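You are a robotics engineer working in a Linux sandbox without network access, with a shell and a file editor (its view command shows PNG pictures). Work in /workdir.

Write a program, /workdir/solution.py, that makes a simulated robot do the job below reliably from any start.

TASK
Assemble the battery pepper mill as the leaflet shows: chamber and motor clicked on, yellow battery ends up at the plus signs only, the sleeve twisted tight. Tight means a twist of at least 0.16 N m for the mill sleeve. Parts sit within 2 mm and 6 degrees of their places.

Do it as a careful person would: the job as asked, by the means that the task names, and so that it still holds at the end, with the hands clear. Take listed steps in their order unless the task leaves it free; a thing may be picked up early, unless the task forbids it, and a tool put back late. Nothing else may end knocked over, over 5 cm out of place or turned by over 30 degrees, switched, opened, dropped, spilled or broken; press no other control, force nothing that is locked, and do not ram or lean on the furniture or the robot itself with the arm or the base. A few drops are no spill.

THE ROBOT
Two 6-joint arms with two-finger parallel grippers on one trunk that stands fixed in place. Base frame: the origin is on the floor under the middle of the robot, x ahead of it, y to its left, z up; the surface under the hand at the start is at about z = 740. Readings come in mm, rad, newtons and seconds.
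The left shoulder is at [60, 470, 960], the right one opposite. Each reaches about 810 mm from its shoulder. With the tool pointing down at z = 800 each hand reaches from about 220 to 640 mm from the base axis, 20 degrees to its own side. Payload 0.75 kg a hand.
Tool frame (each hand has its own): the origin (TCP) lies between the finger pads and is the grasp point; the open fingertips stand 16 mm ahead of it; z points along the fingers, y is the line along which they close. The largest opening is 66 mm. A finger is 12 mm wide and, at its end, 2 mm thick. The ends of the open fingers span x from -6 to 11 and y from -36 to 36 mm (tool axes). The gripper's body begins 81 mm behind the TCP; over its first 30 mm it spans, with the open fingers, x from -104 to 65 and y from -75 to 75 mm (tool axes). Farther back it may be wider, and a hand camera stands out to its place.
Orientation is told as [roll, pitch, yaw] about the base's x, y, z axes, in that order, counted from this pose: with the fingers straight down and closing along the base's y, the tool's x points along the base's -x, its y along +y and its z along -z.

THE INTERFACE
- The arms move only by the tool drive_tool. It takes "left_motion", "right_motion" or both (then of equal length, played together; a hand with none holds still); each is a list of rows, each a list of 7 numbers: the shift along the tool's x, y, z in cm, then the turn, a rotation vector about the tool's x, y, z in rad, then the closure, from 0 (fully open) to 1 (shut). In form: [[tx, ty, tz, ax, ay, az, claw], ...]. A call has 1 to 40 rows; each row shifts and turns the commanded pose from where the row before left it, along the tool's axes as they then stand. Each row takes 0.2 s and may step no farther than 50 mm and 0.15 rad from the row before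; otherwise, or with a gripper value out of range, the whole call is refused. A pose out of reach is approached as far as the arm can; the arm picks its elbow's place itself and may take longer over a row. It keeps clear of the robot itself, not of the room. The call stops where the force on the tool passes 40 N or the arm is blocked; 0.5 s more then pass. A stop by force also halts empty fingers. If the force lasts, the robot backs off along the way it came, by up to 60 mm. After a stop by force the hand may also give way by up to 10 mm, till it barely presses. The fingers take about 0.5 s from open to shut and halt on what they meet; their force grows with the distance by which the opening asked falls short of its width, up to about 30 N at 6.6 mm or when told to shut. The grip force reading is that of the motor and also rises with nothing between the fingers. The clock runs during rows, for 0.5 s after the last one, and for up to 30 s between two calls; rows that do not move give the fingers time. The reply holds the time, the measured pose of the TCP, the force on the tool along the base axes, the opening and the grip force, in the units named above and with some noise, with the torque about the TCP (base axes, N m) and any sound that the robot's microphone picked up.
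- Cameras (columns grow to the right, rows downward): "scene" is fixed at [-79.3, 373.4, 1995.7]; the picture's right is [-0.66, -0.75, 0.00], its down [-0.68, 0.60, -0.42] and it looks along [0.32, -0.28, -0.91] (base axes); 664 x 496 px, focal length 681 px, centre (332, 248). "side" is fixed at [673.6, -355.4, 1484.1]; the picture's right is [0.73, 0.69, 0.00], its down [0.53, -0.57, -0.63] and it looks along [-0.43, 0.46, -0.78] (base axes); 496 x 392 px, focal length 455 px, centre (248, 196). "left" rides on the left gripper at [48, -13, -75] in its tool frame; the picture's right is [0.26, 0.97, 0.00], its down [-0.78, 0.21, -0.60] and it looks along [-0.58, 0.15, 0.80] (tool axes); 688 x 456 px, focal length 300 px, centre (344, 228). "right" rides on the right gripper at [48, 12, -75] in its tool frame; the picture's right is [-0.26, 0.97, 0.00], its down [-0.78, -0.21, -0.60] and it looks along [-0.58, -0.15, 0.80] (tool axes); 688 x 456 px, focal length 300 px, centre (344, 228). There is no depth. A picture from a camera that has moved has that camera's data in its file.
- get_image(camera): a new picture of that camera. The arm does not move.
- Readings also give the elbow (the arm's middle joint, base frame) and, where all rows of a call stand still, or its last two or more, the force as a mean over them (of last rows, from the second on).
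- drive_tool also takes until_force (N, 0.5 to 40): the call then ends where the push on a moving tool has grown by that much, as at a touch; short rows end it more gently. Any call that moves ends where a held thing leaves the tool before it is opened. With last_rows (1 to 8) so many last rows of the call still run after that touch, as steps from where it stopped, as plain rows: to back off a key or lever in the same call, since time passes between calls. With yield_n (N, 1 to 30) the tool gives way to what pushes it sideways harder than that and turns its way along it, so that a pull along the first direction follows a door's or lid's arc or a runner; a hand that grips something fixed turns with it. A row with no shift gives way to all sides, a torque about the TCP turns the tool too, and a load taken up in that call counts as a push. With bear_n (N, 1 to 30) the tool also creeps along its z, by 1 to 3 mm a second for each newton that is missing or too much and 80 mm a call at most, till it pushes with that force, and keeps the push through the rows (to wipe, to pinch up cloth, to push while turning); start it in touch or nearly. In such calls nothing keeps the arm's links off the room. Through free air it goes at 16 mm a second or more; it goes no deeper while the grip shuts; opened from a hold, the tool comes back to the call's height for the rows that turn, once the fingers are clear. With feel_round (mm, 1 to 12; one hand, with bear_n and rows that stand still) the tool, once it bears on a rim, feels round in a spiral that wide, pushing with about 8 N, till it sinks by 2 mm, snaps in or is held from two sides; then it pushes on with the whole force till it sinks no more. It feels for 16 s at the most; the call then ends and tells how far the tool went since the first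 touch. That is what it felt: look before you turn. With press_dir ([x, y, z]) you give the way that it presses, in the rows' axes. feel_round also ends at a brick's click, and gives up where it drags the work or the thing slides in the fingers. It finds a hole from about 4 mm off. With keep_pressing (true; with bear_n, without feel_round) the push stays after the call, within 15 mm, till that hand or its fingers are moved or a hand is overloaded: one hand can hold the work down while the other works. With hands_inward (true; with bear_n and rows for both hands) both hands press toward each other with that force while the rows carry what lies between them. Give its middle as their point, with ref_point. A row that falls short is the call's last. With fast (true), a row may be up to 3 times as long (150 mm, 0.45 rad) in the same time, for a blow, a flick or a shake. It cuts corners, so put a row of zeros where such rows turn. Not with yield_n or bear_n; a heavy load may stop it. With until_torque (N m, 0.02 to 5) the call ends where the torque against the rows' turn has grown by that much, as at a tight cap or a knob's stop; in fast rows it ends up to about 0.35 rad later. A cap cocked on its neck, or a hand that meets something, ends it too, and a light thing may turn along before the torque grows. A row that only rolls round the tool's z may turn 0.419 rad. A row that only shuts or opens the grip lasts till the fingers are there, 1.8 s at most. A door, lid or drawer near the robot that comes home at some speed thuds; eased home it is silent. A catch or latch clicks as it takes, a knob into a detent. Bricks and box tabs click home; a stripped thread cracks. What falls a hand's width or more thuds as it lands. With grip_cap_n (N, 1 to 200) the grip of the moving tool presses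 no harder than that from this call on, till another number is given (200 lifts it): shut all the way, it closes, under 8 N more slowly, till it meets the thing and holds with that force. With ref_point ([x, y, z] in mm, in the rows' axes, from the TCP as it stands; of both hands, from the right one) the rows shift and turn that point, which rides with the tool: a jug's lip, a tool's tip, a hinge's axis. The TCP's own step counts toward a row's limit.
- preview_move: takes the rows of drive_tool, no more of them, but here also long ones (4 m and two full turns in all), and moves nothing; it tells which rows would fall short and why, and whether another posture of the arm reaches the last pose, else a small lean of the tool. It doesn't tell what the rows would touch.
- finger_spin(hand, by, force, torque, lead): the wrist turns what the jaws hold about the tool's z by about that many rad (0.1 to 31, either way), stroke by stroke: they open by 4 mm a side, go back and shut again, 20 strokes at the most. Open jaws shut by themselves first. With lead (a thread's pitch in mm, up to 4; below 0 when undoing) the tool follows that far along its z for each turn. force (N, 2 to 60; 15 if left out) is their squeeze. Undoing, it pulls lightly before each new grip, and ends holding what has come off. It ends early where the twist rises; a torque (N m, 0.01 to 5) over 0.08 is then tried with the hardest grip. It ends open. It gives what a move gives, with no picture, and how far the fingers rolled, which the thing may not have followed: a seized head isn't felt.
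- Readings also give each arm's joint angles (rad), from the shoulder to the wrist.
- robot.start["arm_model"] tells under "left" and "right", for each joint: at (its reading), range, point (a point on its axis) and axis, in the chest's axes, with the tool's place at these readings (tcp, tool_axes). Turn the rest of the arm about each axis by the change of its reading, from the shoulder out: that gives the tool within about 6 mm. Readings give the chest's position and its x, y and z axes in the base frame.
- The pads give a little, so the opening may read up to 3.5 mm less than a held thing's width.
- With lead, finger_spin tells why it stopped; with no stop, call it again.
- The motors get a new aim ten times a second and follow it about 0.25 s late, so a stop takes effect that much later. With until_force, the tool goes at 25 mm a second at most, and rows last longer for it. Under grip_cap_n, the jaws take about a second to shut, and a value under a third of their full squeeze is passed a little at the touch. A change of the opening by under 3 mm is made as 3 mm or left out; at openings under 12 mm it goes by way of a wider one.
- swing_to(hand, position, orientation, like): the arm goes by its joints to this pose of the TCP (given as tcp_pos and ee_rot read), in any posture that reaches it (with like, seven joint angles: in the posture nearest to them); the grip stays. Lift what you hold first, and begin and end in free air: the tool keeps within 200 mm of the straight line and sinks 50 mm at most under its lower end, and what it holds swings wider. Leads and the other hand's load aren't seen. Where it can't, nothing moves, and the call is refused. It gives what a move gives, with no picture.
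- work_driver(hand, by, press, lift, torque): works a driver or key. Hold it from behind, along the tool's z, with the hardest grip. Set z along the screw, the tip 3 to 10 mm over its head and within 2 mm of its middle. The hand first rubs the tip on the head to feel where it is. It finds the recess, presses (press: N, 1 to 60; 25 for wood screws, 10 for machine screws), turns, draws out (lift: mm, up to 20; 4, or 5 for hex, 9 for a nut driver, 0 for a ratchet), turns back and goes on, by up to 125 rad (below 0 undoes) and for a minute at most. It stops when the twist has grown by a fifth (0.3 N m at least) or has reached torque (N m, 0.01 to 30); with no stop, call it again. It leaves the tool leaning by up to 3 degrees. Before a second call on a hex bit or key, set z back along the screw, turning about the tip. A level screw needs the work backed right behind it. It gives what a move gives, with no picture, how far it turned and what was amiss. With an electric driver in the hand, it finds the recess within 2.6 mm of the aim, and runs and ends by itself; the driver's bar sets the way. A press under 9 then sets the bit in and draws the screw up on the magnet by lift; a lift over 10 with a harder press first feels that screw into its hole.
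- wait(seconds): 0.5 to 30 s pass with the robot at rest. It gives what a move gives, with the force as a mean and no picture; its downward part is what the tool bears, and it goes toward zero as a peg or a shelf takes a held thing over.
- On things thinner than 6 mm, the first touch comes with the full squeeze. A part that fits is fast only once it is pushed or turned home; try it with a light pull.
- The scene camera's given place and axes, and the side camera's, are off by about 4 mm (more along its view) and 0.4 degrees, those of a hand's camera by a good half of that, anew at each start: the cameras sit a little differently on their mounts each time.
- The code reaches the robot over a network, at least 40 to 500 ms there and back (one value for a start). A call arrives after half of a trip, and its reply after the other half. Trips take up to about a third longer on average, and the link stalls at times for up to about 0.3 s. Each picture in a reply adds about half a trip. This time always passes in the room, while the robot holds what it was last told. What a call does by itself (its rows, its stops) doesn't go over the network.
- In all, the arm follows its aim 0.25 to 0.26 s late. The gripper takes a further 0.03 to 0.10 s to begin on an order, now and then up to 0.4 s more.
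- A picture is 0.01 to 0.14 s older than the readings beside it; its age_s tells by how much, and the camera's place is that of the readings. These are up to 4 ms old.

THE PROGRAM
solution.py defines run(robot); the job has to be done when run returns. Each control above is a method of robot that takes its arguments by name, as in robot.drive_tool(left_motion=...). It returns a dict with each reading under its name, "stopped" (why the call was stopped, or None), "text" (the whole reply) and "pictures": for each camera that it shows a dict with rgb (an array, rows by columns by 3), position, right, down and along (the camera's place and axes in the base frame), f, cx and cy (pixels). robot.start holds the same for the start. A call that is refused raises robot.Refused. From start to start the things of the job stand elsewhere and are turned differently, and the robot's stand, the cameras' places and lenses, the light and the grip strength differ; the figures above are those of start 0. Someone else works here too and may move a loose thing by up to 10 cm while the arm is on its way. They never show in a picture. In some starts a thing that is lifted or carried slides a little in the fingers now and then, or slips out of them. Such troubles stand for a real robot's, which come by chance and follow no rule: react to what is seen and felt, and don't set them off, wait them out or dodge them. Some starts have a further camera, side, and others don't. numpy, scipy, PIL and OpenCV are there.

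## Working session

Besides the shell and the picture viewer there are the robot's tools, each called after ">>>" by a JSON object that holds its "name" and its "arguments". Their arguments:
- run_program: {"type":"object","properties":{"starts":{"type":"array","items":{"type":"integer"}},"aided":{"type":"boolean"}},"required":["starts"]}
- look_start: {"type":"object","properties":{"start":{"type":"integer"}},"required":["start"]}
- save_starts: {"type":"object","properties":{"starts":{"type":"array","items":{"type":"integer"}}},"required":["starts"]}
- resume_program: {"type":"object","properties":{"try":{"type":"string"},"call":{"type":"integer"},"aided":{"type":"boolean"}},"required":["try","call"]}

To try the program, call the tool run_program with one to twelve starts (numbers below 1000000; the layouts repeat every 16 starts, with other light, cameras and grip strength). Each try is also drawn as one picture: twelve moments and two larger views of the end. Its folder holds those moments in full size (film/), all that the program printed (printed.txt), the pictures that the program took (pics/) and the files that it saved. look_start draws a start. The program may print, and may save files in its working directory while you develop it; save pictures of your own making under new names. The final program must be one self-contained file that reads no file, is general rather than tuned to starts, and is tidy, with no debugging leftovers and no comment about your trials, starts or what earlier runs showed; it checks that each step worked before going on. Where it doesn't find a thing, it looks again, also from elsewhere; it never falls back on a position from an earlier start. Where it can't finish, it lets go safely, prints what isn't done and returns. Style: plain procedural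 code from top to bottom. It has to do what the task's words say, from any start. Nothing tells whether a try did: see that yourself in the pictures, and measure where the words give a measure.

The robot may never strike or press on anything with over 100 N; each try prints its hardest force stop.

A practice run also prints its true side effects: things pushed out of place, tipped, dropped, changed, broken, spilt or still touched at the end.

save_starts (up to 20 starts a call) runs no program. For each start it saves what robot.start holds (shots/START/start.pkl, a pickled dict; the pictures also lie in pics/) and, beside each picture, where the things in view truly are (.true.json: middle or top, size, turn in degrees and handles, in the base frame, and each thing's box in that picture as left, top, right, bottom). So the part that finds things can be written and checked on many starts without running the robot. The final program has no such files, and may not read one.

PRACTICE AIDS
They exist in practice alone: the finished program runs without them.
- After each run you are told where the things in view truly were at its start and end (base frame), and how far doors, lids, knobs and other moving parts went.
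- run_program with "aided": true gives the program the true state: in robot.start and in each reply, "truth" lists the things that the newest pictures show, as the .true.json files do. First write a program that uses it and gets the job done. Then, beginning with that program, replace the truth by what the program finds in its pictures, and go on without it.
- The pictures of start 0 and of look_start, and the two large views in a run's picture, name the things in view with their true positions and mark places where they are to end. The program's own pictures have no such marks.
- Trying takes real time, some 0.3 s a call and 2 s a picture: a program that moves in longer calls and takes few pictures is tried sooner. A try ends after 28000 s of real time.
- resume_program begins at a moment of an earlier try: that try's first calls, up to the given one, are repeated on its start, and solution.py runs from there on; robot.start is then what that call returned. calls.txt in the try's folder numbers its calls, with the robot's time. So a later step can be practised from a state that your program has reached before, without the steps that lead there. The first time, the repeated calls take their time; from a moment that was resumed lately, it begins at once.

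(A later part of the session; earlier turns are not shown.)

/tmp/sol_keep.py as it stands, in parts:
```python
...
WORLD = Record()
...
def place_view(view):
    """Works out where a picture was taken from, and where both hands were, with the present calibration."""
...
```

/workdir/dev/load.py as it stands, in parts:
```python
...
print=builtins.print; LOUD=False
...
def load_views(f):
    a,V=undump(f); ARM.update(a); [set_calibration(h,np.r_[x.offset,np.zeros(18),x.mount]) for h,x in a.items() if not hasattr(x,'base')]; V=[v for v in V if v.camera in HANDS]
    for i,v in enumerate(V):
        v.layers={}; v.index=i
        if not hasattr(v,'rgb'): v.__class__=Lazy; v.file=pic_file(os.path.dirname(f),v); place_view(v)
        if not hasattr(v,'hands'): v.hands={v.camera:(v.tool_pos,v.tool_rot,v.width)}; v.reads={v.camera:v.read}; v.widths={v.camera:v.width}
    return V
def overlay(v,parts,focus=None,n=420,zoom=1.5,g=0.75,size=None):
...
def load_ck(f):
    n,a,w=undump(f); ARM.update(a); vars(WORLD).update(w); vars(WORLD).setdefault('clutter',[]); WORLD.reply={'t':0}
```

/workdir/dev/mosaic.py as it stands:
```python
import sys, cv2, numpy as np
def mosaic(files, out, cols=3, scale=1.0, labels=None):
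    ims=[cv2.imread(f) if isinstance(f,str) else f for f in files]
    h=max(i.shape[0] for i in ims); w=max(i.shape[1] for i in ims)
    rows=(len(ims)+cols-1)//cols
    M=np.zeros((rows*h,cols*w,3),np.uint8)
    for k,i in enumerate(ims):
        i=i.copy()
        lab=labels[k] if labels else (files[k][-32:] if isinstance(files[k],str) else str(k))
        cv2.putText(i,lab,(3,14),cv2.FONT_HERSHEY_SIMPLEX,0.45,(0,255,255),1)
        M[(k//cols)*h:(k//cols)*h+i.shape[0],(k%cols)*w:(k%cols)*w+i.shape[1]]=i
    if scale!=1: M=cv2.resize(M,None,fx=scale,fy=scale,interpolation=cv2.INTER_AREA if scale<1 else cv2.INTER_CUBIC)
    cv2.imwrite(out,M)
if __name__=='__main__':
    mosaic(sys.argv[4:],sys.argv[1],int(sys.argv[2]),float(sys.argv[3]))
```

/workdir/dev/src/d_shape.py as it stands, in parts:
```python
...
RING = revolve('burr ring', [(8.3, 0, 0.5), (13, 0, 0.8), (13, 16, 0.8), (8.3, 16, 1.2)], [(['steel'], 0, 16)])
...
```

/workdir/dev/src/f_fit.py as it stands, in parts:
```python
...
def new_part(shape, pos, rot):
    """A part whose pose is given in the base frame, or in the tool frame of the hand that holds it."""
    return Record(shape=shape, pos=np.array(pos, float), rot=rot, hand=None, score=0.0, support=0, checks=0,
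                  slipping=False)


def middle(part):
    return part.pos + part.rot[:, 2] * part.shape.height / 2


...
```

```bash
cd /workdir; cat dev/src/f_*; cat dev/src/g_*
```

```text
# ---------------------------------------------------------------- fitting a part to pictures

MARCH = np.r_[np.arange(1.0, 8, 1.0), 8 * 1.12 ** np.arange(28)]


def new_part(shape, pos, rot):
    """A part whose pose is given in the base frame, or in the tool frame of the hand that holds it."""
    return Record(shape=shape, pos=np.array(pos, float), rot=rot, hand=None, score=0.0, support=0, checks=0,
                  slipping=False)


def middle(part):
    return part.pos + part.rot[:, 2] * part.shape.height / 2


def carrier(part, view=None):
    """The frame that a part's pose is given in, now or at the time of a picture."""
    if part.hand is None:
        return np.zeros(3), np.eye(3)
    return tool_pose(part.hand) if view is None else view.hands[part.hand][:2]


def world_pose(part, view=None):
    pos, rot = carrier(part, view)
    return pos + rot @ part.pos, rot @ part.rot


def model_edges(shape, eye, spacing):
    """Points on the edges that face the eye (part's frame), the edges' directions, and outward normals."""
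    count = int(np.clip(2 * np.pi * shape.radius / spacing, 16, 72))
    azimuth = (np.arange(count) + 0.5)[:, None] * 2 * np.pi / count
    sight = np.stack(np.broadcast_arrays(eye[0] * np.cos(azimuth) + eye[1] * np.sin(azimuth), eye[2]),
                     axis=-1) - shape.corners
    way_in, normal_in = np.roll(shape.ways, 1, axis=0), np.roll(shape.normals, 1, axis=0)
    bisector = unit(normal_in + shape.normals)
    before, after, across = ((sight * n).sum(axis=-1) > 0 for n in (normal_in, shape.normals, bisector))
    early = shape.corners - shape.chamfers[:, None] * way_in
    late = shape.corners + shape.chamfers[:, None] * shape.ways
    on_wall = np.where(np.abs(normal_in[:, :1]) > np.abs(shape.normals[:, :1]), early, late)
    spot = np.where((before == after)[..., None], 0.7 * on_wall + 0.15 * (early + late),
                    np.where((before == across)[..., None], late, early))
    shown = np.where(shape.smooth, before ^ after, before | after) & (shape.corners[:, 0] > 0)
    shown &= np.diff(np.floor(np.arange(count + 1)[:, None] * shape.corners[:, 0] / shape.radius), axis=0) > 0
    points = [ring_points(spot[..., 0], spot[..., 1], azimuth)[shown]]
    ways = [ring_points(np.ones(len(early)), 0.0, azimuth + np.pi / 2)[shown]]
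    normals = [ring_points(bisector[:, 0], bisector[:, 1], azimuth)[shown]]
    for a, b, normal in zip(late, np.roll(early, -1, axis=0), shape.normals):
        cosine = (a[0] - normal[1] * (eye[2] - a[1]) / max(normal[0], 1e-6)) / max(np.hypot(*eye[:2]), 1e-6)
        if normal[0] > 0.3 and abs(cosine) < 0.97:
            count = int(norm(b - a) * min(2 * np.hypot(*unit(eye - [0, 0, a[1]])[:2]), 1) / spacing + 0.7)
            line = a + (b - a) * (np.arange(count)[:, None] + 0.5) / max(count, 1)
            for angle in np.arctan2(eye[1], eye[0]) + np.arccos(cosine) * np.array([1, -1]):
                points.append(ring_points(line[:, 0], line[:, 1], angle))
                ways.append(np.tile(ring_points(*unit(b - a), angle), (count, 1)))
                normals.append(np.tile(ring_points(*normal, angle), (count, 1)))
    edges = np.array([np.concatenate(points), np.concatenate(ways), np.concatenate(normals)])
    if shape.marks is not None:
        facing = (unit(eye - shape.marks[0]) * shape.marks[2]).sum(axis=1) > 0.25
        edges = np.concatenate([edges, shape.marks[:, facing]], axis=1)
    return edges


def behind_part(part, view, points, own=False):
    """Which points (base frame) a part hides in a picture. The chamber's own edges show through its plastic."""
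    pos, rot = world_pose(part, view)
    local, shape = (points - pos) @ rot, part.shape
    toward = unit((view.pos - pos) @ rot - local)
    centre = np.array([0, 0, shape.height / 2]) - local
    along, size = (centre * toward).sum(axis=1), np.hypot(shape.radius, shape.height / 2)
    near = ((centre ** 2).sum(axis=1) - along ** 2 < size ** 2) & (along > -size)
    lengths = (along[near, None] - size).clip(min=0) + MARCH
    marched = local[near, None] + lengths[..., None] * toward[near, None]
    inside = shape_distance(shape, marched) < 0
    if shape is CHAMBER and own:
        inside &= marched[..., 2] > 37
    near[near] = inside.any(axis=1)
    return near


def visible(view, points, parts, owner=None):
    """Which points a picture shows, with the grippers and these parts in the way."""
    shown = in_picture(view, *project(view, points))
    shown[shown] = ~behind_grippers(view, points[shown])
    for part in parts:
        shown[shown] = ~behind_part(part, view, points[shown], part is owner)
    return shown


def turn_to_labels(motor, views, others):
    """Turns the motor's model about its axis until its labels lie on those in the pictures; tells if they do."""
    azimuths = np.radians(np.arange(0, 360, 3))
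    sign, seen = np.zeros(len(azimuths)), np.zeros(len(azimuths))
    for view, height in itertools.product(views, (LABEL_FROM + 3, LABEL_TO - 3)):
        pos, rot = world_pose(motor, view)
        points = pos + ring_points(23.0, height, azimuths) @ rot.T
        facing = (unit(view.pos - points) * (ring_points(1.0, 0.0, azimuths) @ rot.T)).sum(axis=1)
        weight, pixels = facing.clip(min=0) * visible(view, points, others), project(view, points)[0][None]
        sign += weight * (sample(layers(view)['yellow'], pixels) - sample(layers(view)['green'], pixels))[0] / 255
        seen += weight
    off = azimuths[:60, None] - azimuths
    pattern = np.sign(np.cos(2 * off)) * (np.abs(wrap(4 * off)) < 4 * LABEL_SPAN)
    match = 2 * pattern @ sign - np.abs(pattern) @ seen
    if np.abs(sign).sum() > 3:
        motor.rot = motor.rot @ about(2, wrap(2 * azimuths[match.argmax()]) / 2)
    print('DEV labels', np.abs(sign).sum().round(1), (pattern[match.argmax()] @ sign).round(1), seen.sum().round(1)) if LOUD > 1 else 0  # DEV
    return pattern[match.argmax()] @ sign > max(0.6 * np.abs(sign).sum(), 6)


def edge_evidence(part, pivot, view, drift, others, spread):
    """For each visible edge point: how it moves with the pose and with the picture, and the edges near it.

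    The drift is the number of pixels by which the whole picture is taken to be shifted.
    """
    pos, rot = world_pose(part, view)
    origin, frame = carrier(part, view)
    pixel_size = max(norm(origin + frame @ middle(part) - view.pos), 60) / view.f
    points, ways, normals = (a @ rot.T for a in model_edges(part.shape, (view.pos - pos) @ rot, 4 * pixel_size))
    keep = visible(view, pos + points + 0.6 * normals, others, part)
    if keep.sum() < 6:
        return None
    points, ways = pos + points[keep], ways[keep]
    pixels, depth = project(view, points)
    by_point = pixel_slopes(view, pixels, depth)
    along = unit(np.einsum('nij,nj->ni', by_point, ways))
    across = along[:, ::-1] * [1, -1]
    by_shift = np.einsum('ni,nij->nj', across, by_point)
    slopes = np.c_[by_shift @ frame, np.cross(points - origin - frame @ pivot, by_shift) @ frame, across]
    reach = int(np.clip(2 * np.percentile(norm(slopes * spread), 80) + 3, 4, 30))
    offsets = np.arange(-reach, reach + 1.0)
    line = (pixels + drift)[:, None] + offsets[:, None] * across[:, None]
    strip = [sample(layers(view)['tone'], line + k * along[:, None]) for k in (-1.5, 0, 1.5)]
    strength = norm(np.gradient(sum(strip), axis=1)) / 3
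    lengthwise = norm(strip[2] - strip[0]) / 3
    left, mid, right = strength[:, :-2], strength[:, 1:-1], strength[:, 2:]
    clean = (mid - 1.5 * lengthwise[:, 1:-1]).clip(min=0)
    weight = np.where((mid > left) & (mid >= right), clean ** 2 / (clean ** 2 + 3.0 ** 2), 0)
    colours = [colour for zone in part.shape.zones for colour in zone[0]]
    if 'steel' not in colours:
        likeness = sample(colour_map(view, colours), line)
        weight *= 0.2 + 0.8 * ndimage.maximum_filter1d(likeness, 5, axis=1)[:, 1:-1] / 255
    found = offsets[1:-1] + np.clip(0.5 * (left - right) / np.minimum(left - 2 * mid + right, -1e-6), -1, 1)
    best = np.argsort(-weight, axis=1)[:, :5]
    return slopes, np.take_along_axis(found, best, axis=1), np.take_along_axis(weight, best, axis=1)


def best_shift(slopes, found, weight, pull, starts):
    """The change that lays most edge points on edges, in units of its spread, tried from several starts."""
    slopes, found, weight = (a.astype(np.float32) for a in (slopes, found, weight))
    shift = np.random.default_rng(0).normal(size=(starts, len(pull))).astype(np.float32)
    shift[0] = 0
    for width in (3.0, 2.5, 2.0, 1.6, 1.3, 1.0, 0.8, 0.7) if starts > 1 else (1.0, 0.8, 0.7, 0.7):
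        match = weight / (1 + ((found - (shift @ slopes.T)[:, :, None]) / (2 * width)) ** 2) ** 3
        kept = np.argsort(-match.max(axis=2).mean(axis=1))[:max(1, len(shift) * 3 // 4)]
        share = match[kept] / (match[kept].sum(axis=2, keepdims=True) + 0.3) / (10 * width ** 2)
        normal = (slopes.T * share.sum(axis=2)[:, None]) @ slopes + np.eye(len(pull))
        shift = np.linalg.solve(normal, ((share * found).sum(axis=2) @ slopes + pull)[..., None])[..., 0]
        shift = shift.astype(np.float32)
    return shift[0], np.linalg.inv(normal[0])


def fit_groups(groups, views, others=(), slop=0.4, starts=30):
    """Moves rigid groups of parts to where their edges lie in the pictures, and scores each part from 0 to 1.

    A group is a list of parts with its spread, which tells how far it may be off: shifts, and turns
    about its first part's middle, in its carrier's axes. All pictures but the last may themselves
    be off by the slop. Gives the covariance of the groups' poses.
    """
    parts, first = [part for group, _ in groups for part in group], 6 * len(groups)
    others = parts + [other for other in others if other not in parts]
    slops = [slop * view.f / max(norm(world_pose(parts[0], view)[0] - view.pos), 80) for view in views[:-1]]
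    spreads = np.concatenate([spread for _, spread in groups] + [np.repeat(slops + [1e-3], 2)])
    total = np.zeros(len(spreads))
    for stage in range(3):
        evidence = []
        for (g, (group, _)), (v, view) in itertools.product(enumerate(groups), enumerate(views)):
            columns = np.r_[6 * g:6 * g + 6, first + 2 * v:first + 2 * v + 2]
            for part in group:
                part.score, part.support = 0.0, 0
                seen = edge_evidence(part, middle(group[0]), view, total[columns[6:]], others,
                                     spreads[columns] * (stage == 0))
                if seen:
                    evidence.append((np.full(len(seen[0]), parts.index(part)),
                                     seen[0] @ np.diag(spreads)[columns], *seen[1:]))
        if not evidence:
            return np.diag(spreads[:first] ** 2)
        owner, slopes, found, weight = (np.concatenate(e) for e in zip(*evidence))
        some = slice(None, None, len(slopes) // 700 + 1 if stage == 0 else 1)
        shift, doubt = best_shift(slopes[some], found[some], weight[some], -total / spreads, 1 if stage else starts)
        total += shift * spreads
        for (group, _), change in zip(groups, (shift * spreads)[:first].reshape(-1, 6)):
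            centre, rot = middle(group[0]), turn(change[3:])
            for part in group:
                part.pos, part.rot = centre + change[:3] + rot @ (part.pos - centre), rot @ part.rot
    match = (weight / (1 + ((found - (slopes @ shift)[:, None]) / 1.6) ** 2) ** 2).max(axis=1)
    for i, part in enumerate(parts):
        part.support = (owner == i).sum()
        part.score = match[owner == i].sum() / (part.support + 10)
    print('DEV fit', [(p.shape.name, round(float(p.score), 2), int(p.support)) for p in parts], (total[:first].reshape(-1, 6) * [1, 1, 1, 57.3, 57.3, 57.3]).round(1).tolist(), total[first:-2].round(1)) if LOUD else 0  # DEV
    return (doubt * np.outer(spreads, spreads))[:first, :first]


def fit_part(part, views, shift, swing, others=(), **options):
    """Fits one part that may be off by about this shift and swing in any direction. Gives its score."""
    if part.shape is MOTOR:
        turn_to_labels(part, views, [other for other in others if other is not part])
    fit_groups([([part], np.r_[np.ones(3) * shift, np.ones(3) * swing])], views, others, **options)
    return part.score


# ---------------------------------------------------------------- finding things on the table

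AREA_LOW, AREA_HIGH = np.array([160.0, -480.0]), np.array([740.0, 600.0])
CELL = 2.0
BOARD_SIZES = ((200, 200), (190, 200))
STANDING = (FOOT, RING, SHAFT, CHAMBER)


def mean_colours(views, points, colours):
    """How like each colour some points look, on average over the pictures that show them."""
    flat = points.reshape(-1, 3).astype(np.float32)
    total, count = np.zeros((len(flat), len(colours)), np.float32), np.full(len(flat), len(views) / 30, np.float32)
    for view in views:
        pixels, depth = project(view, flat)
        index = np.flatnonzero(in_picture(view, pixels, depth))
        columns, rows = np.rint(pixels[index]).astype(int).T
        clear = covered_pixels(view, WORLD.stands)[rows, columns] == 0
        total[index[clear]] += np.dstack([layers(view)[c] for c in colours])[rows[clear], columns[clear]]
        count[index[clear]] += 1
    return {c: (total[:, i] / count / 255).reshape(points.shape[:-1]) for i, c in enumerate(colours)}


def find_stands(views):
    """The leaflets that stand facing the robot, each from a plane of printed points and the paper along it."""
    rng, stands = np.random.default_rng(0), []
    points = WORLD.landmarks[WORLD.landmarks[:, 2] > TABLE + 40]
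    WORLD.stands = []
    while len(points) >= 12:
        a, b, c = points[rng.integers(len(points), size=(3, 600))]
        normals = unit(np.cross(b - a, c - a) + 1e-9)
        on_plane = np.abs(normals @ points.T - (normals * a).sum(axis=1, keepdims=True)) < 3
        on_plane &= np.abs(normals @ heading(np.pi, 0.5))[:, None] > 0.88
        chosen = on_plane[on_plane.sum(axis=1).argmax()]
        printed, points = points[chosen], points[~chosen]
        if len(printed) < 12 or np.ptp(printed[:, 2]) < 60:
            break
        centre = np.median(printed, axis=0)
        normal = np.linalg.svd(printed - printed.mean(axis=0), full_matrices=False)[2][2]
        normal *= np.sign(normal[2])
        across = unit(np.cross(UP, normal))
        rising = np.cross(normal, across) / np.cross(normal, across)[2]
        base = centre - normal * np.dot(centre - printed.mean(axis=0), normal) + (TABLE - centre[2]) * rising
        spots = np.arange(-450.0, 450.0, 5)
        paper = mean_colours(views, base + spots[:, None, None] * across
                             + np.arange(8.0, 40, 4)[:, None] * rising, ['pale'])['pale'].mean(axis=1) > 0.45
        known = np.percentile((printed - base) @ across, [3, 97])
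        between = (spots > known[0] - 3) & (spots < known[1] + 3)
        print('DEV stand', len(printed), normal, base.round(), paper[between].mean())  # DEV
        if paper[between].mean() > 0.4:
            runs = ndimage.label(ndimage.binary_closing(paper | between, np.ones(7)))[0]
            ends = spots[runs == runs[np.abs(spots - known.mean()).argmin()]][[0, -1]] + [-5, 5]
            ridge = max(printed[:, 2].max() + 15 - TABLE, 265) * rising
            stands.append(hull([base + end * across + step for end in ends
                                for step in (-10 * rising, ridge, ridge * [2, 2, 0] - 10 * UP)]))
            points = points[solid_distance(stands[-1], points) > 15]
    WORLD.stands = stands


def cells(points):
    """Indices into the height map."""
    index = np.clip((points[..., :2] - AREA_LOW) / CELL + 0.5, 0, np.array(WORLD.floor.shape) - 1).astype(int)
    return index[..., 0], index[..., 1]


def grid_points(low, high, step, heights):
    return np.stack(np.meshgrid(np.arange(low[0], high[0], step), np.arange(low[1], high[1], step), heights,
                                indexing='ij'), axis=-1)


def beyond_rim(points, rot, size):
    """How far some points lie outside a rectangle round the origin."""
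    return (np.abs(points @ rot)[..., :2] - np.divide(size, 2)).max(axis=-1)


def find_boards(views):
    """The height map of the table with its two boards, each found by the step in colour all round its rim."""
    grid = grid_points(AREA_LOW, AREA_HIGH, CELL, [BOARD])[:, :, 0]
    around = grid_points((-170, -170), (171, 171), CELL, [0.0])[:, :, 0]
    wood = np.sqrt(mean_colours(views, grid, ['board'])['board'])
    outlines = list(itertools.product(about(2, np.radians(np.arange(0, 180, 1.5))), BOARD_SIZES))
    best, which = np.zeros(wood.shape), np.zeros(wood.shape, int)
    for i, outline in enumerate(outlines):
        inner, outer = (np.abs(beyond_rim(around, *outline) - offset) < 7 for offset in (-7, 7))
        match = cv2.filter2D(wood, -1, inner / inner.sum() - outer / outer.sum())
        best, which = np.maximum(best, match), np.where(match > best, i, which)
    best *= np.all((grid[..., :2] > AREA_LOW + 90) & (grid[..., :2] < AREA_HIGH - 100), axis=-1)
    WORLD.floor = np.full(wood.shape, TABLE)
    for _ in BOARD_SIZES:
        at = np.unravel_index(best.argmax(), best.shape)
        WORLD.floor[beyond_rim(grid - grid[at], *outlines[which[at]]) < 2] = BOARD
        print('DEV board', best[at].round(2), grid[at], outlines[which[at]][1])  # DEV
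        best[norm(grid - grid[at]) < 180] = 0
    print('DEV next board', best.max().round(2))  # DEV


def find_edge(views):
    """The table's near edge: the line across at which most pictures show a step in tone."""
    grid, jumps = grid_points((160, -250), (370, 450), 4.0, [TABLE])[:, ::4, 0], []
    for view in views:
        (near, depth), (far, _) = (project(view, grid + [x, 0, 0]) for x in (-4, 4))
        shown = in_picture(view, near, depth) & (sample(covered_pixels(view), near) == 0)
        jump = norm(sample(layers(view)['tone'], far) - sample(layers(view)['tone'], near))
        jumps.append(np.where(shown, jump, np.nan))
    strength = np.nanpercentile(np.concatenate(jumps + [np.zeros((len(grid), 20))], axis=1), 30, axis=1)
    print('DEV edge', grid[strength.argmax(), 0, 0], strength.round().astype(int))  # DEV
    WORLD.edge = grid[strength.argmax(), 0, 0]


def find_clutter(views):
    """Boxes round the other things on the table: sharply outlined patches, away from the boards and the parts."""
    grid, tones = grid_points((WORLD.edge + 16, AREA_LOW[1]), AREA_HIGH, 3.0, [TABLE + 15])[:, :, 0], []
    for view in views:
        pixels, depth = project(view, grid)
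        shown = in_picture(view, pixels, depth) & (sample(covered_pixels(view, WORLD.stands), pixels) == 0)
        tones.append(np.where(shown[..., None], np.log(sample(layers(view)['tone'], pixels) + 10), np.nan))
    tone = np.ma.median(np.ma.masked_invalid(tones), axis=0)
    contrast = cv2.morphologyEx(tone.filled(0), cv2.MORPH_GRADIENT, np.ones((3, 3))).max(axis=2)
    known = ndimage.binary_dilation((WORLD.floor[cells(grid)] > TABLE) | np.ma.getmaskarray(tone)[..., 0], iterations=8)
    for part in WORLD.parts:
        known |= norm(grid - middle(part)) < 25 + 0.8 * part.shape.height
    odd = ndimage.binary_fill_holes(ndimage.binary_closing(contrast > 0.125, np.ones((3, 3))) & ~known)
    patches, count = ndimage.label(ndimage.binary_opening(odd, np.ones((9, 9))))
    boxes = [cv2.boxPoints(cv2.minAreaRect(grid[patches == i + 1][:, :2].astype(np.float32))) for i in range(count)]
    WORLD.clutter = [hull([(*corner, z) for corner in box for z in (TABLE - 10, TABLE + 28)]) for box in boxes]


def note_cradle(part):
    """A battery that lies on a board lies between four posts. They replace those noted there before."""
    centre, along = middle(part), part.rot[:, 2]
    if part.shape is BATTERY and abs(centre[2] - BOARD - 7) < 4:
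        WORLD.posts = [post for post in WORLD.posts if norm(post.corners.mean(axis=0) - centre) > 29]
        WORLD.posts += [hull([centre + a * i * along + b * j * np.cross(UP, along) + c * UP
                              for a in (13, 18.5) for b in (7.5, 13) for c in (-9, 2)])
                        for i in (1, -1) for j in (1, -1)]


def colour_volume(views, low, high, voxel):
    points = grid_points(low, high, voxel, TABLE + voxel * np.arange(0.5, 24 if voxel > 5 else 20))
    return Record(points=points, voxel=voxel,
                  colours=mean_colours(views, points, ['red', 'green', 'yellow', 'steel', 'dark']))


def take_out(volume, part):
    """Removes the colour that a known part accounts for."""
    local = (volume.points - part.pos) @ part.rot
    within = ((np.hypot(local[..., 0], local[..., 1]) < part.shape.radius + 4)
              & (np.abs(local[..., 2] - part.shape.height / 2) < part.shape.height / 2 + 4))
    for colour in volume.colours.values():
        colour[within] = 0


def upright_to(axes):
    """Rotations that take the z axis to these directions."""
    return about(2, np.arctan2(axes[..., 1], axes[..., 0])) @ about(1, np.arccos(axes[..., 2].clip(-1, 1)))


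def resting_height(shape, axes):
    """How high a part's middle lies over its lowest point."""
    rise = axes[..., 2, None]
    return (shape.corners[:, 0] * np.sqrt(1 - rise.clip(-1, 1) ** 2)
            - (shape.corners[:, 1] - shape.height / 2) * rise).max(axis=-1)


def at_rest(shape, centres, axes):
    """The middles of parts with these axes, once they are set down on the table and the boards."""
    down = unit(axes * axes[:, 2:] - UP + [1e-6, 0, 0])
    heights = np.linspace(-0.5, 0.5, 7) * shape.height
    underside = (centres * [1, 1, 0])[:, None] + heights[:, None] * axes[:, None] + 0.9 * shape.radius * down[:, None]
    return np.c_[centres[:, :2], (WORLD.floor[cells(underside)] - underside[..., 2]).max(axis=1)]


def colour_guesses(shape, volume, count):
    """Likely resting poses of a part: its colours have to fill it and to end at its surface."""
    rng = np.random.default_rng(0)
    cloud = rng.uniform(-1, 1, (40000, 3)) * (np.array([shape.radius, shape.radius, shape.height / 2]) + 12)
    heights = cloud[:, 2] + shape.height / 2
    gaps = shape_distance(shape, np.c_[cloud[:, :2], heights])
    outside = np.abs(cloud[:, 2]) > shape.height / 2
    outside |= norm(cloud[:, :2]) > shape.radius * (shape is not SHAFT)
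    fields = [np.maximum.reduce([volume.colours[c] for c in zone[0]]) for zone in shape.zones]
    either = np.maximum.reduce(fields)
    insides = [cloud[(gaps < 0) & (heights > low) & (heights < high)][:40] for _, low, high in shape.zones]
    shell = cloud[outside & (gaps > 5) & (gaps < 12)][:60]

    def scores(centres, axes):
        centres = at_rest(shape, centres, axes)
        start, turns = centres[:, None] - volume.points[0, 0, 0], upright_to(axes)

        def values(field, points):
            index = np.rint((start + points @ turns.transpose(0, 2, 1)) / volume.voxel).astype(int)
            return field[tuple(np.clip(index, 0, np.array(field.shape) - 1).transpose(2, 0, 1))]
        raised = centres[:, 2] - WORLD.floor[cells(centres)] - resting_height(shape, np.rint(axes * UP))
        return (np.prod([values(*zone).mean(axis=1) for zone in zip(fields, insides)], axis=0) ** (1 / len(fields))
                - 0.7 * np.sqrt((values(either, shell) ** 2).mean(axis=1)) - 0.015 * raised.clip(min=0))

    size = max(2, int(1.3 * shape.radius / volume.voxel))
    peaks = ndimage.uniform_filter(fields[0], size)[:, :, 1:int(45 / volume.voxel)].max(axis=2)
    seeds = volume.points[:, :, 0].reshape(-1, 3)[np.argsort(-peaks.ravel())[:peaks.size // 16]]
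    lying = [heading(a) for a in np.arange(16) * np.pi / 8]
    axes = np.array([UP, -UP] + lying + [unit(UP + 0.45 * way) for way in lying[::2]])
    table = np.array([scores(seeds, np.tile(axis, (len(seeds), 1))) for axis in axes])
    best, starts = table.max(axis=0), []
    for _ in range(40):
        i = best.argmax()
        starts += [np.r_[seeds[i], axes[k]] for k in (0, 1, *np.argsort(-table[2:, i])[:5] + 2)]
        best[norm(seeds - seeds[i]) < 6 + shape.radius / 2] = -1
    centres, axes = np.hsplit(np.array(starts), 2)
    value, upright = scores(centres, axes), np.abs(axes[:, 2]) > 0.99
    for step in 0.96 ** np.arange(60):
        tried = (centres + step * (2 + shape.height / 10) * rng.normal(size=centres.shape),
                 unit(axes + 0.14 * step * rng.normal(size=axes.shape) * [1, 1, 0.3] * ~upright[:, None]))
        gain = scores(*tried)
        better = gain > value
        for kept, new in zip((centres, axes, value), tried + (gain,)):
            kept[better] = new[better]
    centres, guesses = at_rest(shape, centres, axes), []
    rank = value + 0.08 * (axes[:, 2] > 0.99 if shape in STANDING else np.abs(axes[:, 2]) < 0.2)
    while len(guesses) < count and rank.max() > 0.05:
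        i = rank.argmax()
        guesses.append(new_part(shape, centres[i] - axes[i] * shape.height / 2, upright_to(axes[i])))
        guesses[-1].colour = value[i]
        near = norm(centres - centres[i]) < 10 + shape.height / 4
        rank[near] -= np.where(axes[near] @ axes[i] > 0.93, 1, 0.04)
    return guesses


def best_views(part, views, others, count=8):
    """The pictures that show most of a part, and from nearest."""
    cloud = middle(part) + 0.6 * part.shape.radius * np.vstack([np.eye(3), -np.eye(3)])
    worth = [visible(view, cloud, others).mean() / norm(view.pos - middle(part)) for view in views]
    return [views[i] for i in np.argsort(worth)[::-1][:count] if worth[i] > 0]


def flipped(part):
    rot = part.rot @ about(0, np.pi)
    return new_part(part.shape, middle(part) - rot[:, 2] * part.shape.height / 2, rot)


def is_resting(part):
    return TABLE - 4 < middle(part)[2] - resting_height(part.shape, part.rot[:, 2]) < BOARD + 4


def candidates(shape, volume, views, known):
    """Matches for a part that is not among the known ones, the likeliest first."""
    found = []
    for guess in colour_guesses(shape, volume, 24):
        near, swing = best_views(guess, views, known), 3.0 / max(shape.height / 2, shape.radius + 5)
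        if not near:
            continue
        fit_part(guess, near, max(2.5, shape.height / 25), swing, known, starts=50)
        twins = [guess]
        if guess.score > 0.12 and shape is not BATTERY:
            twins.append(flipped(guess))
            if shape.height > 2.5 * shape.radius:
                twins += [new_part(shape, twin.pos + way * shape.height / 9 * twin.rot[:, 2], twin.rot)
                          for twin in twins for way in (1, -1)]
            for twin in twins:
                fit_part(twin, near, 2.5, swing, known)
        part = max(twins, key=lambda twin: twin.score * twin.support ** 0.5 * is_resting(twin))
        part.worth = part.score * min(part.support / 150, 1) + 0.2 * guess.colour
        print('DEV guess', shape.name, middle(part), part.rot[:, 2], '%.2f %.2f %d' % (part.score, guess.colour, part.support), [(round(t.score, 2), t.support) for t in twins]) if LOUD > 2 else 0  # DEV
        if is_resting(part):
            found.append(part)
            if part.worth > (0.78 if shape is RING else 0.52):
                break
    return sorted(found, key=lambda part: -part.worth)
```

```bash
cd /workdir; grep -v "DEV fit\|DEV labels" runs/043_start230/log.txt | cut -c1-260 | head -80; ls runs/043_start230 runs/043_start230/film
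```

```text
DEV cal 758 3039 0.2981679235156865 0.28693247291033924 [-2.28 -0.18 -0.98] [-1.04  0.65 -0.12]
DEV cal 996 4042 0.3592187599333392 0.285588250937921 [-2.37 -0.17 -0.92] [-1.12  0.63 -0.13]
DEV cal 970 3937 0.27628533102774405 0.21143851396546118 [-2.31 -0.15 -1.14] [-1.14  0.67 -0.08]
DEV stand 301 [-0.86  0.07  0.5 ] [546. 134. 740.] 1.0
DEV stand 21 [-0.86 -0.02  0.51] [ 720. -428.  739.] 0.9166666666666666
DEV edge 176.0 [ 3 10 17 23 66 66 12  7  7  6  4  4  7  6  3  4  5  4  5  4  4  6  6  4  6  4  4  4  6  7  6  4  3  3  3  2  2  2  3  2  3  3  4  4  4  4  4  3  3  2  2  2  3]
DEV board 0.71 [378. 346. 750.] (190, 200)
DEV board 0.65 [ 358. -100.  750.] (200, 200)
DEV next board 0.1
DEV found sleeve [([458.0, -118.0, 775.0], 0.81)]
DEV found foot [([372.0, 83.0, 761.0], 0.81)]
DEV found motor [([372.0, 213.0, 768.0], 0.54), ([374.0, 229.0, 792.0], 0.18)]
DEV found battery [([310.0, -170.0, 757.0], 0.65)]
DEV found battery [([309.0, -124.0, 757.0], 0.62)]
DEV found battery [([309.0, -78.0, 757.0], 0.62)]
DEV found battery [([309.0, -32.0, 757.0], 0.58)]
DEV found burr ring [([452.0, 451.0, 748.0], 0.43), ([452.0, 452.0, 754.0], 0.41)]
DEV found chamber [([421.0, 329.0, 773.0], 0.64), ([225.0, -360.0, 765.0], 0.32)]
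DEV found burr shaft [([497.0, 187.0, 769.0], 0.6)]
CHECKPOINT 1 call 84 t 143.0
=== mill 0 [] cpu 57 MB 450
DEV secure motor 0.36003073703429794 left (array([275. , 180. , 792.5]), array([0., 0., 1.]))
DEV locate motor 1 2 0.37 0.37 0.37 0.37 0.37 0.37 0.37 best 0.37 [-0.3 -0.2  0.5] 0.2
DEV examine motor [(0.38, 595, 98), (0.25, 539, 80)] [0.1 0.  0. ] [371.7 212.8 768.9]
DEV locate motor 1 1 0.41 0.20 0.41 0.41 0.40 0.25 0.40 best 0.41 [ 0.4  0.  -0. ] 0.2
DEV glide 66.7(1.0,0.0|-2) 59.9(1.5,0.0|3) 50.7(0.3,0.0|3) 43.2(0.8,0.0|4) 35.4(0.5,0.0|4) 27.3(0.5,0.0|5) 20.4(0.6,0.0|5) 14.5(0.4,0.0|3) 10.7(0.3,0.0|4) 7.5(0.9,0.0|4) 6.2(0.4,0.0|4) 4.3(0.5,0.0|4) 3.0(0.3,0.0|5) 1.6(0.2,0.0|4) 0.5(0.3,0.0|4) -0.6(0.4,0.0|4)
DEV centre c0.4,0.1
DEV closed motor 43.4 23.9
DEV locate motor 1 1 0.46 0.38 0.45 0.19 0.15 0.16 0.10 0.19 0.10 0.42 0.08 0.00 best 0.46 [ 0.2 -0.  -0.1] 1.2
DEV locate foot 1 1 0.58 best 0.58 [-0.6  1.2 -1. ] 0.2
DEV locate motor 1 1 0.41 0.41 0.37 0.19 0.15 0.15 0.09 0.11 0.07 0.60 0.07 0.00 best 0.55 [ -2.8   0.  -40.8] 71.4
218 s: the motor has slid in the fingers
CHECKPOINT 2 call 128 t 225.1
=== mill 0 [] cpu 70 MB 450
DEV locate motor 1 1 0.07 0.00 0.25 0.00 0.04 0.34 0.04 0.19 0.06 0.07 0.05 0.03 best 0.34 [-22.6  -0.6  -6.5] 46.6
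238 s: the motor has slid in the fingers
DEV glide 104.4(1.2,0.0|-4) 98.0(1.5,0.0|-5) 92.4(0.9,0.0|3) 83.4(0.7,0.0|4) 75.8(0.4,0.0|4) 68.5(0.2,0.0|4) 60.4(0.6,0.0|4)
261 s: the motor is not where it was taken to be
CHECKPOINT 3 call 155 t 268.9
=== mill 0 [] cpu 73 MB 450
DEV board 0.7 [378. 350. 750.] (190, 200)
DEV board 0.66 [ 358. -100.  750.] (200, 200)
DEV next board 0.12
DEV locate sleeve 1 5 0.70 best 0.70 [ 0.  -0.  -0.4] 0.1
DEV locate foot 1 5 0.67 best 0.67 [ 0.7 -1.   1.1] 0.0
DEV locate battery 1 5 0.57 best 0.57 [ 0.1 -0.3 -0.4] 0.1
DEV locate battery 1 5 0.55 best 0.55 [ 0.1  0.  -0.6] 0.1
DEV locate battery 1 5 0.55 best 0.55 [ 0.1  0.  -0.3] 0.0
DEV locate battery 1 5 0.45 best 0.45 [ 0.1  0.1 -0.2] 0.0
DEV locate burr ring 1 5 0.31 best 0.31 [1.4 0.9 0.6] 0.0
DEV locate chamber 1 5 0.59 best 0.59 [-0.5  3.   0. ] 0.1
DEV locate burr shaft 1 5 0.45 best 0.45 [-0.3  0.1  0.8] 0.3
DEV found motor [([230.0, 172.0, 762.0], 0.52)]
DEV found burr ring [([453.0, 451.0, 751.0], 0.47), ([454.0, 451.0, 751.0], 0.43)]
CHECKPOINT 4 call 235 t 389.2
=== mill 0 [] cpu 87 MB 481
DEV foot [373.  84. 740.] [373.  84. 740.]
DEV locate foot 1 2 0.52 0.51 0.52 0.52 0.52 0.52 0.46 best 0.52 [-0.4 -0.2 -0.3] 0.2
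DEV examine foot [(0.53, 475, 1), (0.51, 473, 0), (0.35, 278, 179), (0.25, 286, 180)] [0. 0. 0.] [372.1  83.3 760.5]
CHECKPOINT 5 call 243 t 404.6
=== mill 1 [372.3  83.5 740. ] cpu 89 MB 481
DEV locate burr ring 1 2 0.24 0.11 0.20 0.20 0.14 0.15 0.17 best 0.39 [0. 0. 0.] 0.0
DEV examine burr ring [(0.24, 219, 21), (0.26, 223, 0), (0.23, 225, 157), (0.25, 232, 180)] [ 0.2  1.3 -4. ] [452.9 452.6 746.8]
423 s: the burr ring is not where it was taken to be
CHECKPOINT 6 call 255 t 428.1
=== mill 1 [372.3  83.5 740. ] cpu 91 MB 481
DEV board 0.75 [378. 350. 750.] (190, 200)
DEV board 0.64 [ 358. -100.  750.] (200, 200)
DEV next board 0.1
DEV locate sleeve 1 5 0.69 best 0.69 [ 0.1 -0.2  0.1] 0.2
DEV locate battery 1 5 0.54 best 0.54 [-0.2  0.2  0.1] 0.0
DEV locate battery 1 5 0.53 best 0.53 [-0.1 -0.1  0.3] 0.1
DEV locate battery 1 5 0.57 best 0.57 [-0.1 -0.   0.1] 0.1
DEV locate battery 1 5 0.51 best 0.51 [-0.  -0.2 -0.1] 0.0
DEV locate chamber 1 5 0.62 best 0.62 [ 0.2 -0.2 -0.9] 0.3
DEV locate burr shaft 1 5 0.52 best 0.52 [0.  0.2 0.4] 0.1
DEV locate motor 1 5 0.42 best 0.42 [ 0.2  0.1 -0.3] 0.0
DEV locate foot 1 5 0.62 best 0.62 [ 0.4 -0.2 -0.1] 0.1
DEV locate burr ring 2 5 0.59 best 0.59 [ 0.4 -0.1 -0.1] 0.1
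DEV locate foot 1 5 0.62 best 0.62 [ 2.9 -0.3 -0.1] 0.1
runs/043_start230:
calls.txt
ck_1.pkl
ck_10.pkl
ck_11.pkl
ck_12.pkl
ck_13.pkl
ck_14.pkl
ck_15.pkl
ck_16.pkl
ck_2.pkl
ck_3.pkl
ck_4.pkl
ck_5.pkl
ck_6.pkl
ck_7.pkl
ck_8.pkl
ck_9.pkl
film
film.png
fits.pkl
log.txt
pics
printed.txt
solution.py
views.pkl

runs/043_start230/film:
00_0s.png
01_24s.png
02_64s.png
03_90s.png
04_143s.png
05_206s.png
06_262s.png
07_364s.png
08_458s.png
09_569s.png
10_793s.png
11_867s.png
```

```bash
cd /workdir; cat > /tmp/c2.py <<'E'
exec(open('dev/load.py').read())
run='runs/043_start230'
V=load_views(run+'/views.pkl'); load_ck(run+'/ck_5.pkl')
vs=[v for v in V if 243<v.n<=255]
for v in vs: place_view(v)
r=[p for p in WORLD.parts if p.shape is RING][0]
print(middle(r), r.rot[:,2], len(vs))
ims=[overlay(v,[r],size=35,n=450) for v in vs]
ims+=[overlay(v,[new_part(RING,r.pos+[0,0,0],r.rot)][:0] or [r],size=100,n=450) for v in vs]
mosaic(ims,'dev/m1.png',2)
E
python3 /tmp/c2.py; sed -n 1,152p dev/src/d_shape.py | head -110
```

```text
[452.68 451.26 750.82] [ 0.01 -0.32  0.95] 2
# ---------------------------------------------------------------- shapes of the parts

GRAIN, BORDER = 0.25, 40.0


def ring_points(radius, height, azimuth):
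    radius, height, azimuth = np.broadcast_arrays(radius, height, azimuth)
    return np.stack([radius * np.cos(azimuth), radius * np.sin(azimuth), height], axis=-1)


def revolve(name, outline, zones, marks=None, smooth=()):
    """A round part. Its outline runs counterclockwise as (radius, height, chamfer) corners.

    Zones tell its colours from one height to another; marks are further edges on its surface.
    The smooth corners show only in its silhouette.
    """
    outline = np.array(outline, float)
    corners, chamfers = outline[:, :2], outline[:, 2]
    ways = unit(np.roll(corners, -1, axis=0) - corners)
    radius, height = corners.max(axis=0)
    half = round((radius + BORDER) / GRAIN)
    solid = np.zeros((round((height + 2 * BORDER) / GRAIN), 2 * half), np.uint8)
    for side in (1, -1):
        cv2.fillPoly(solid, [np.rint((corners * [side, 1] + [0, BORDER]) / GRAIN + [half, 0]).astype(np.int32)], 1)
    field = GRAIN * (ndimage.distance_transform_edt(1 - solid) - ndimage.distance_transform_edt(solid))
    heights = steps(0.5, height - 0.5, 12)
    radii = [GRAIN * np.flatnonzero(solid[round((h + BORDER) / GRAIN), half:])[-1] for h in heights]
    skin = [ring_points(r, h, steps(0, 2 * np.pi, 12 / (r + 6))[1:]) for r, h in zip(radii, heights)]
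    return Record(name=name, corners=corners, chamfers=chamfers, ways=ways, normals=ways[:, ::-1] * [1, -1],
                  radius=radius, height=height, field=field[:, half:].astype(np.float32),
                  skin=np.concatenate(skin), zones=zones, marks=marks, smooth=np.isin(range(len(outline)), smooth))


def shape_distance(shape, points):
    """Signed distance of points (in the part's frame) from its surface."""
    rows, columns = shape.field.shape
    radius, height = np.hypot(points[..., 0], points[..., 1]), points[..., 2]
    row = np.clip((height + BORDER) / GRAIN + 0.5, 0, rows - 1).astype(int)
    column = np.clip(radius / GRAIN + 0.5, 0, columns - 1).astype(int)
    return np.maximum(shape.field[row, column],
                      np.maximum(radius - shape.radius, np.abs(height - shape.height / 2) - shape.height / 2))


# The motor's x axis points at a plus label. The plus labels are yellow, the minus labels green.
WELL_AZIMUTHS, PLUS_WELLS, MINUS_WELLS = np.radians([0, 180, 90, 270]), (0, 1), (2, 3)
WELLS = ring_points(12.7, 105.0, WELL_AZIMUTHS)
LABEL_FROM, LABEL_TO, LABEL_SPAN = 80.0, 104.0, 0.39


def motor_marks():
    """Points, directions and normals along the rims of the wells and the borders of the labels."""
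    around, across = np.arange(20) * np.pi / 10, np.linspace(-0.7, 0.7, 5) * LABEL_SPAN
    heights, marks = np.linspace(LABEL_FROM + 3, LABEL_TO - 3, 6), []
    for well, azimuth in zip(WELLS, WELL_AZIMUTHS):
        marks.append((well + ring_points(8.4, 0.0, around), ring_points(1.0, 0.0, around + np.pi / 2), UP))
        marks.append((ring_points(22.9, LABEL_FROM, azimuth + across),
                      ring_points(1.0, 0.0, azimuth + across + np.pi / 2), heading(azimuth)))
        for border in (azimuth - LABEL_SPAN, azimuth + LABEL_SPAN):
            marks.append((ring_points(22.9, heights, border), UP, heading(border)))
    return np.concatenate([np.broadcast_arrays(*mark) for mark in marks], axis=1)


FOOT = revolve('foot', [(0, 0, 0), (26, 0, 0.6), (26, 33, 0.3), (21.8, 33, 0), (21.8, 41, 1), (13.3, 41, 1.2),
                        (13.3, 25, 0), (0, 25, 0)], [(['red'], 0, 41)])
RING = revolve('burr ring', [(8.3, 0, 0.5), (13, 0, 0.8), (13, 16, 0.8), (8.3, 16, 1.2)], [(['steel'], 0, 16)])
SHAFT = revolve('burr shaft', [(0, 0, 0), (8, 0, 0.6), (8, 6.5, 0), (3.9, 18, 0), (2.8, 18, 0), (2.8, 27, 0),
                               (5.6, 29, 0), (5.6, 42, 0), (2.8, 42, 0), (2.8, 55.5, 0), (1.4, 58, 0), (0, 58, 0)],
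                [(['steel'], 0, 18), (['steel'], 22, 58)], smooth=[9])
CHAMBER = revolve('chamber', [(22, 0, 0), (25.3, 0, 0), (26, 37, 0), (26, 45, 0.6), (22, 45, 1.2), (22, 37, 0)],
                  [(['steel'], 0, 45)])
MOTOR = revolve('motor', [(0, 3, 0), (3.3, 3, 0), (5.8, 0, 0), (21.7, 0, 1), (21.7, 7, 0), (26, 7, 0.5), (26, 11, 0.5),
                          (22.8, 11, 0), (22.8, 105, 0.8), (0, 105, 0)],
                [(['dark'], 0, 75), (['dark', 'green', 'yellow'], 75, 105)], motor_marks())
BATTERY = revolve('battery', [(0, 0, 0), (7, 0, 0.5), (7, 35, 0), (7, 49.2, 0.6), (2.7, 49.2, 0), (2.7, 50.3, 0),
                              (0, 50.3, 0)], [(['green'], 0, 35), (['yellow'], 35, 49)])
SLEEVE = revolve('sleeve', [(23.1, 0, 0.8), (26, 0, 0.3), (26, 124, 0), (24.4, 130, 0), (18.6, 138, 0), (10, 138, 0),
                            (10, 146, 1), (0, 146, 0), (0, 115, 0), (23.1, 115, 0)], [(['red'], 0, 138)], smooth=[2, 3, 4])


# ---------------------------------------------------------------- shape of a gripper

def hull(corners):
    corners = np.array(corners, float)
    return Record(corners=corners, planes=np.unique(ConvexHull(corners).equations.round(5), axis=0))


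def convex(sections, spacing):
    """A convex solid through rectangles (z, x from, x to, y from, y to), with points all over its skin."""
    sections = np.array(sorted(sections), float)
    solid, skin = hull([(x, y, s[0]) for s in sections for x in s[1:3] for y in s[3:5]]), []
    for z in steps(sections[0, 0], sections[-1, 0], spacing):
        x0, x1, y0, y1 = (np.interp(z, sections[:, 0], sections[:, i]) for i in range(1, 5))
        skin += [(x, y, z) for x in steps(x0, x1, spacing) for y in steps(y0, y1, spacing)
                 if x in (x0, x1) or y in (y0, y1) or z in sections[[0, -1], 0]]
    solid.skin = np.array(skin)
    return solid


def solid_distance(solid, points):
    """Signed distance from a convex solid; near its edges it comes out a little short."""
    heights = solid.planes[:, :3] @ points.reshape(-1, 3).T + solid.planes[:, 3:]
    return heights.max(axis=0).reshape(points.shape[:-1])


# The finger on the tool's +y side when shut, its pad, and the rest of the gripper.
FINGERTIP, PAD_MIDDLE = 16.0, 1.4
FINGER = [convex([(16.5, 0, 8, 0, 2), (0, -4, 11.5, 1.5, 9), (-20, -13, 16, 3, 18), (-42, -20, 21, 5, 25)], 8),
          convex([(-38, -19, 22, 5, 24), (-44, -23, 26, 5, 27), (-57, -24, 26, 5, 31), (-72, -22, 21, 5, 36)], 17)]
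FINGER_END = [convex([(FINGERTIP, -6, 8, 0, 2), (0, -6, 10, 0, 2)], 4),
              convex([(0, -4.5, 11.5, 1.5, 9), (-20, -13.5, 16, 3, 18)], 4)]
```

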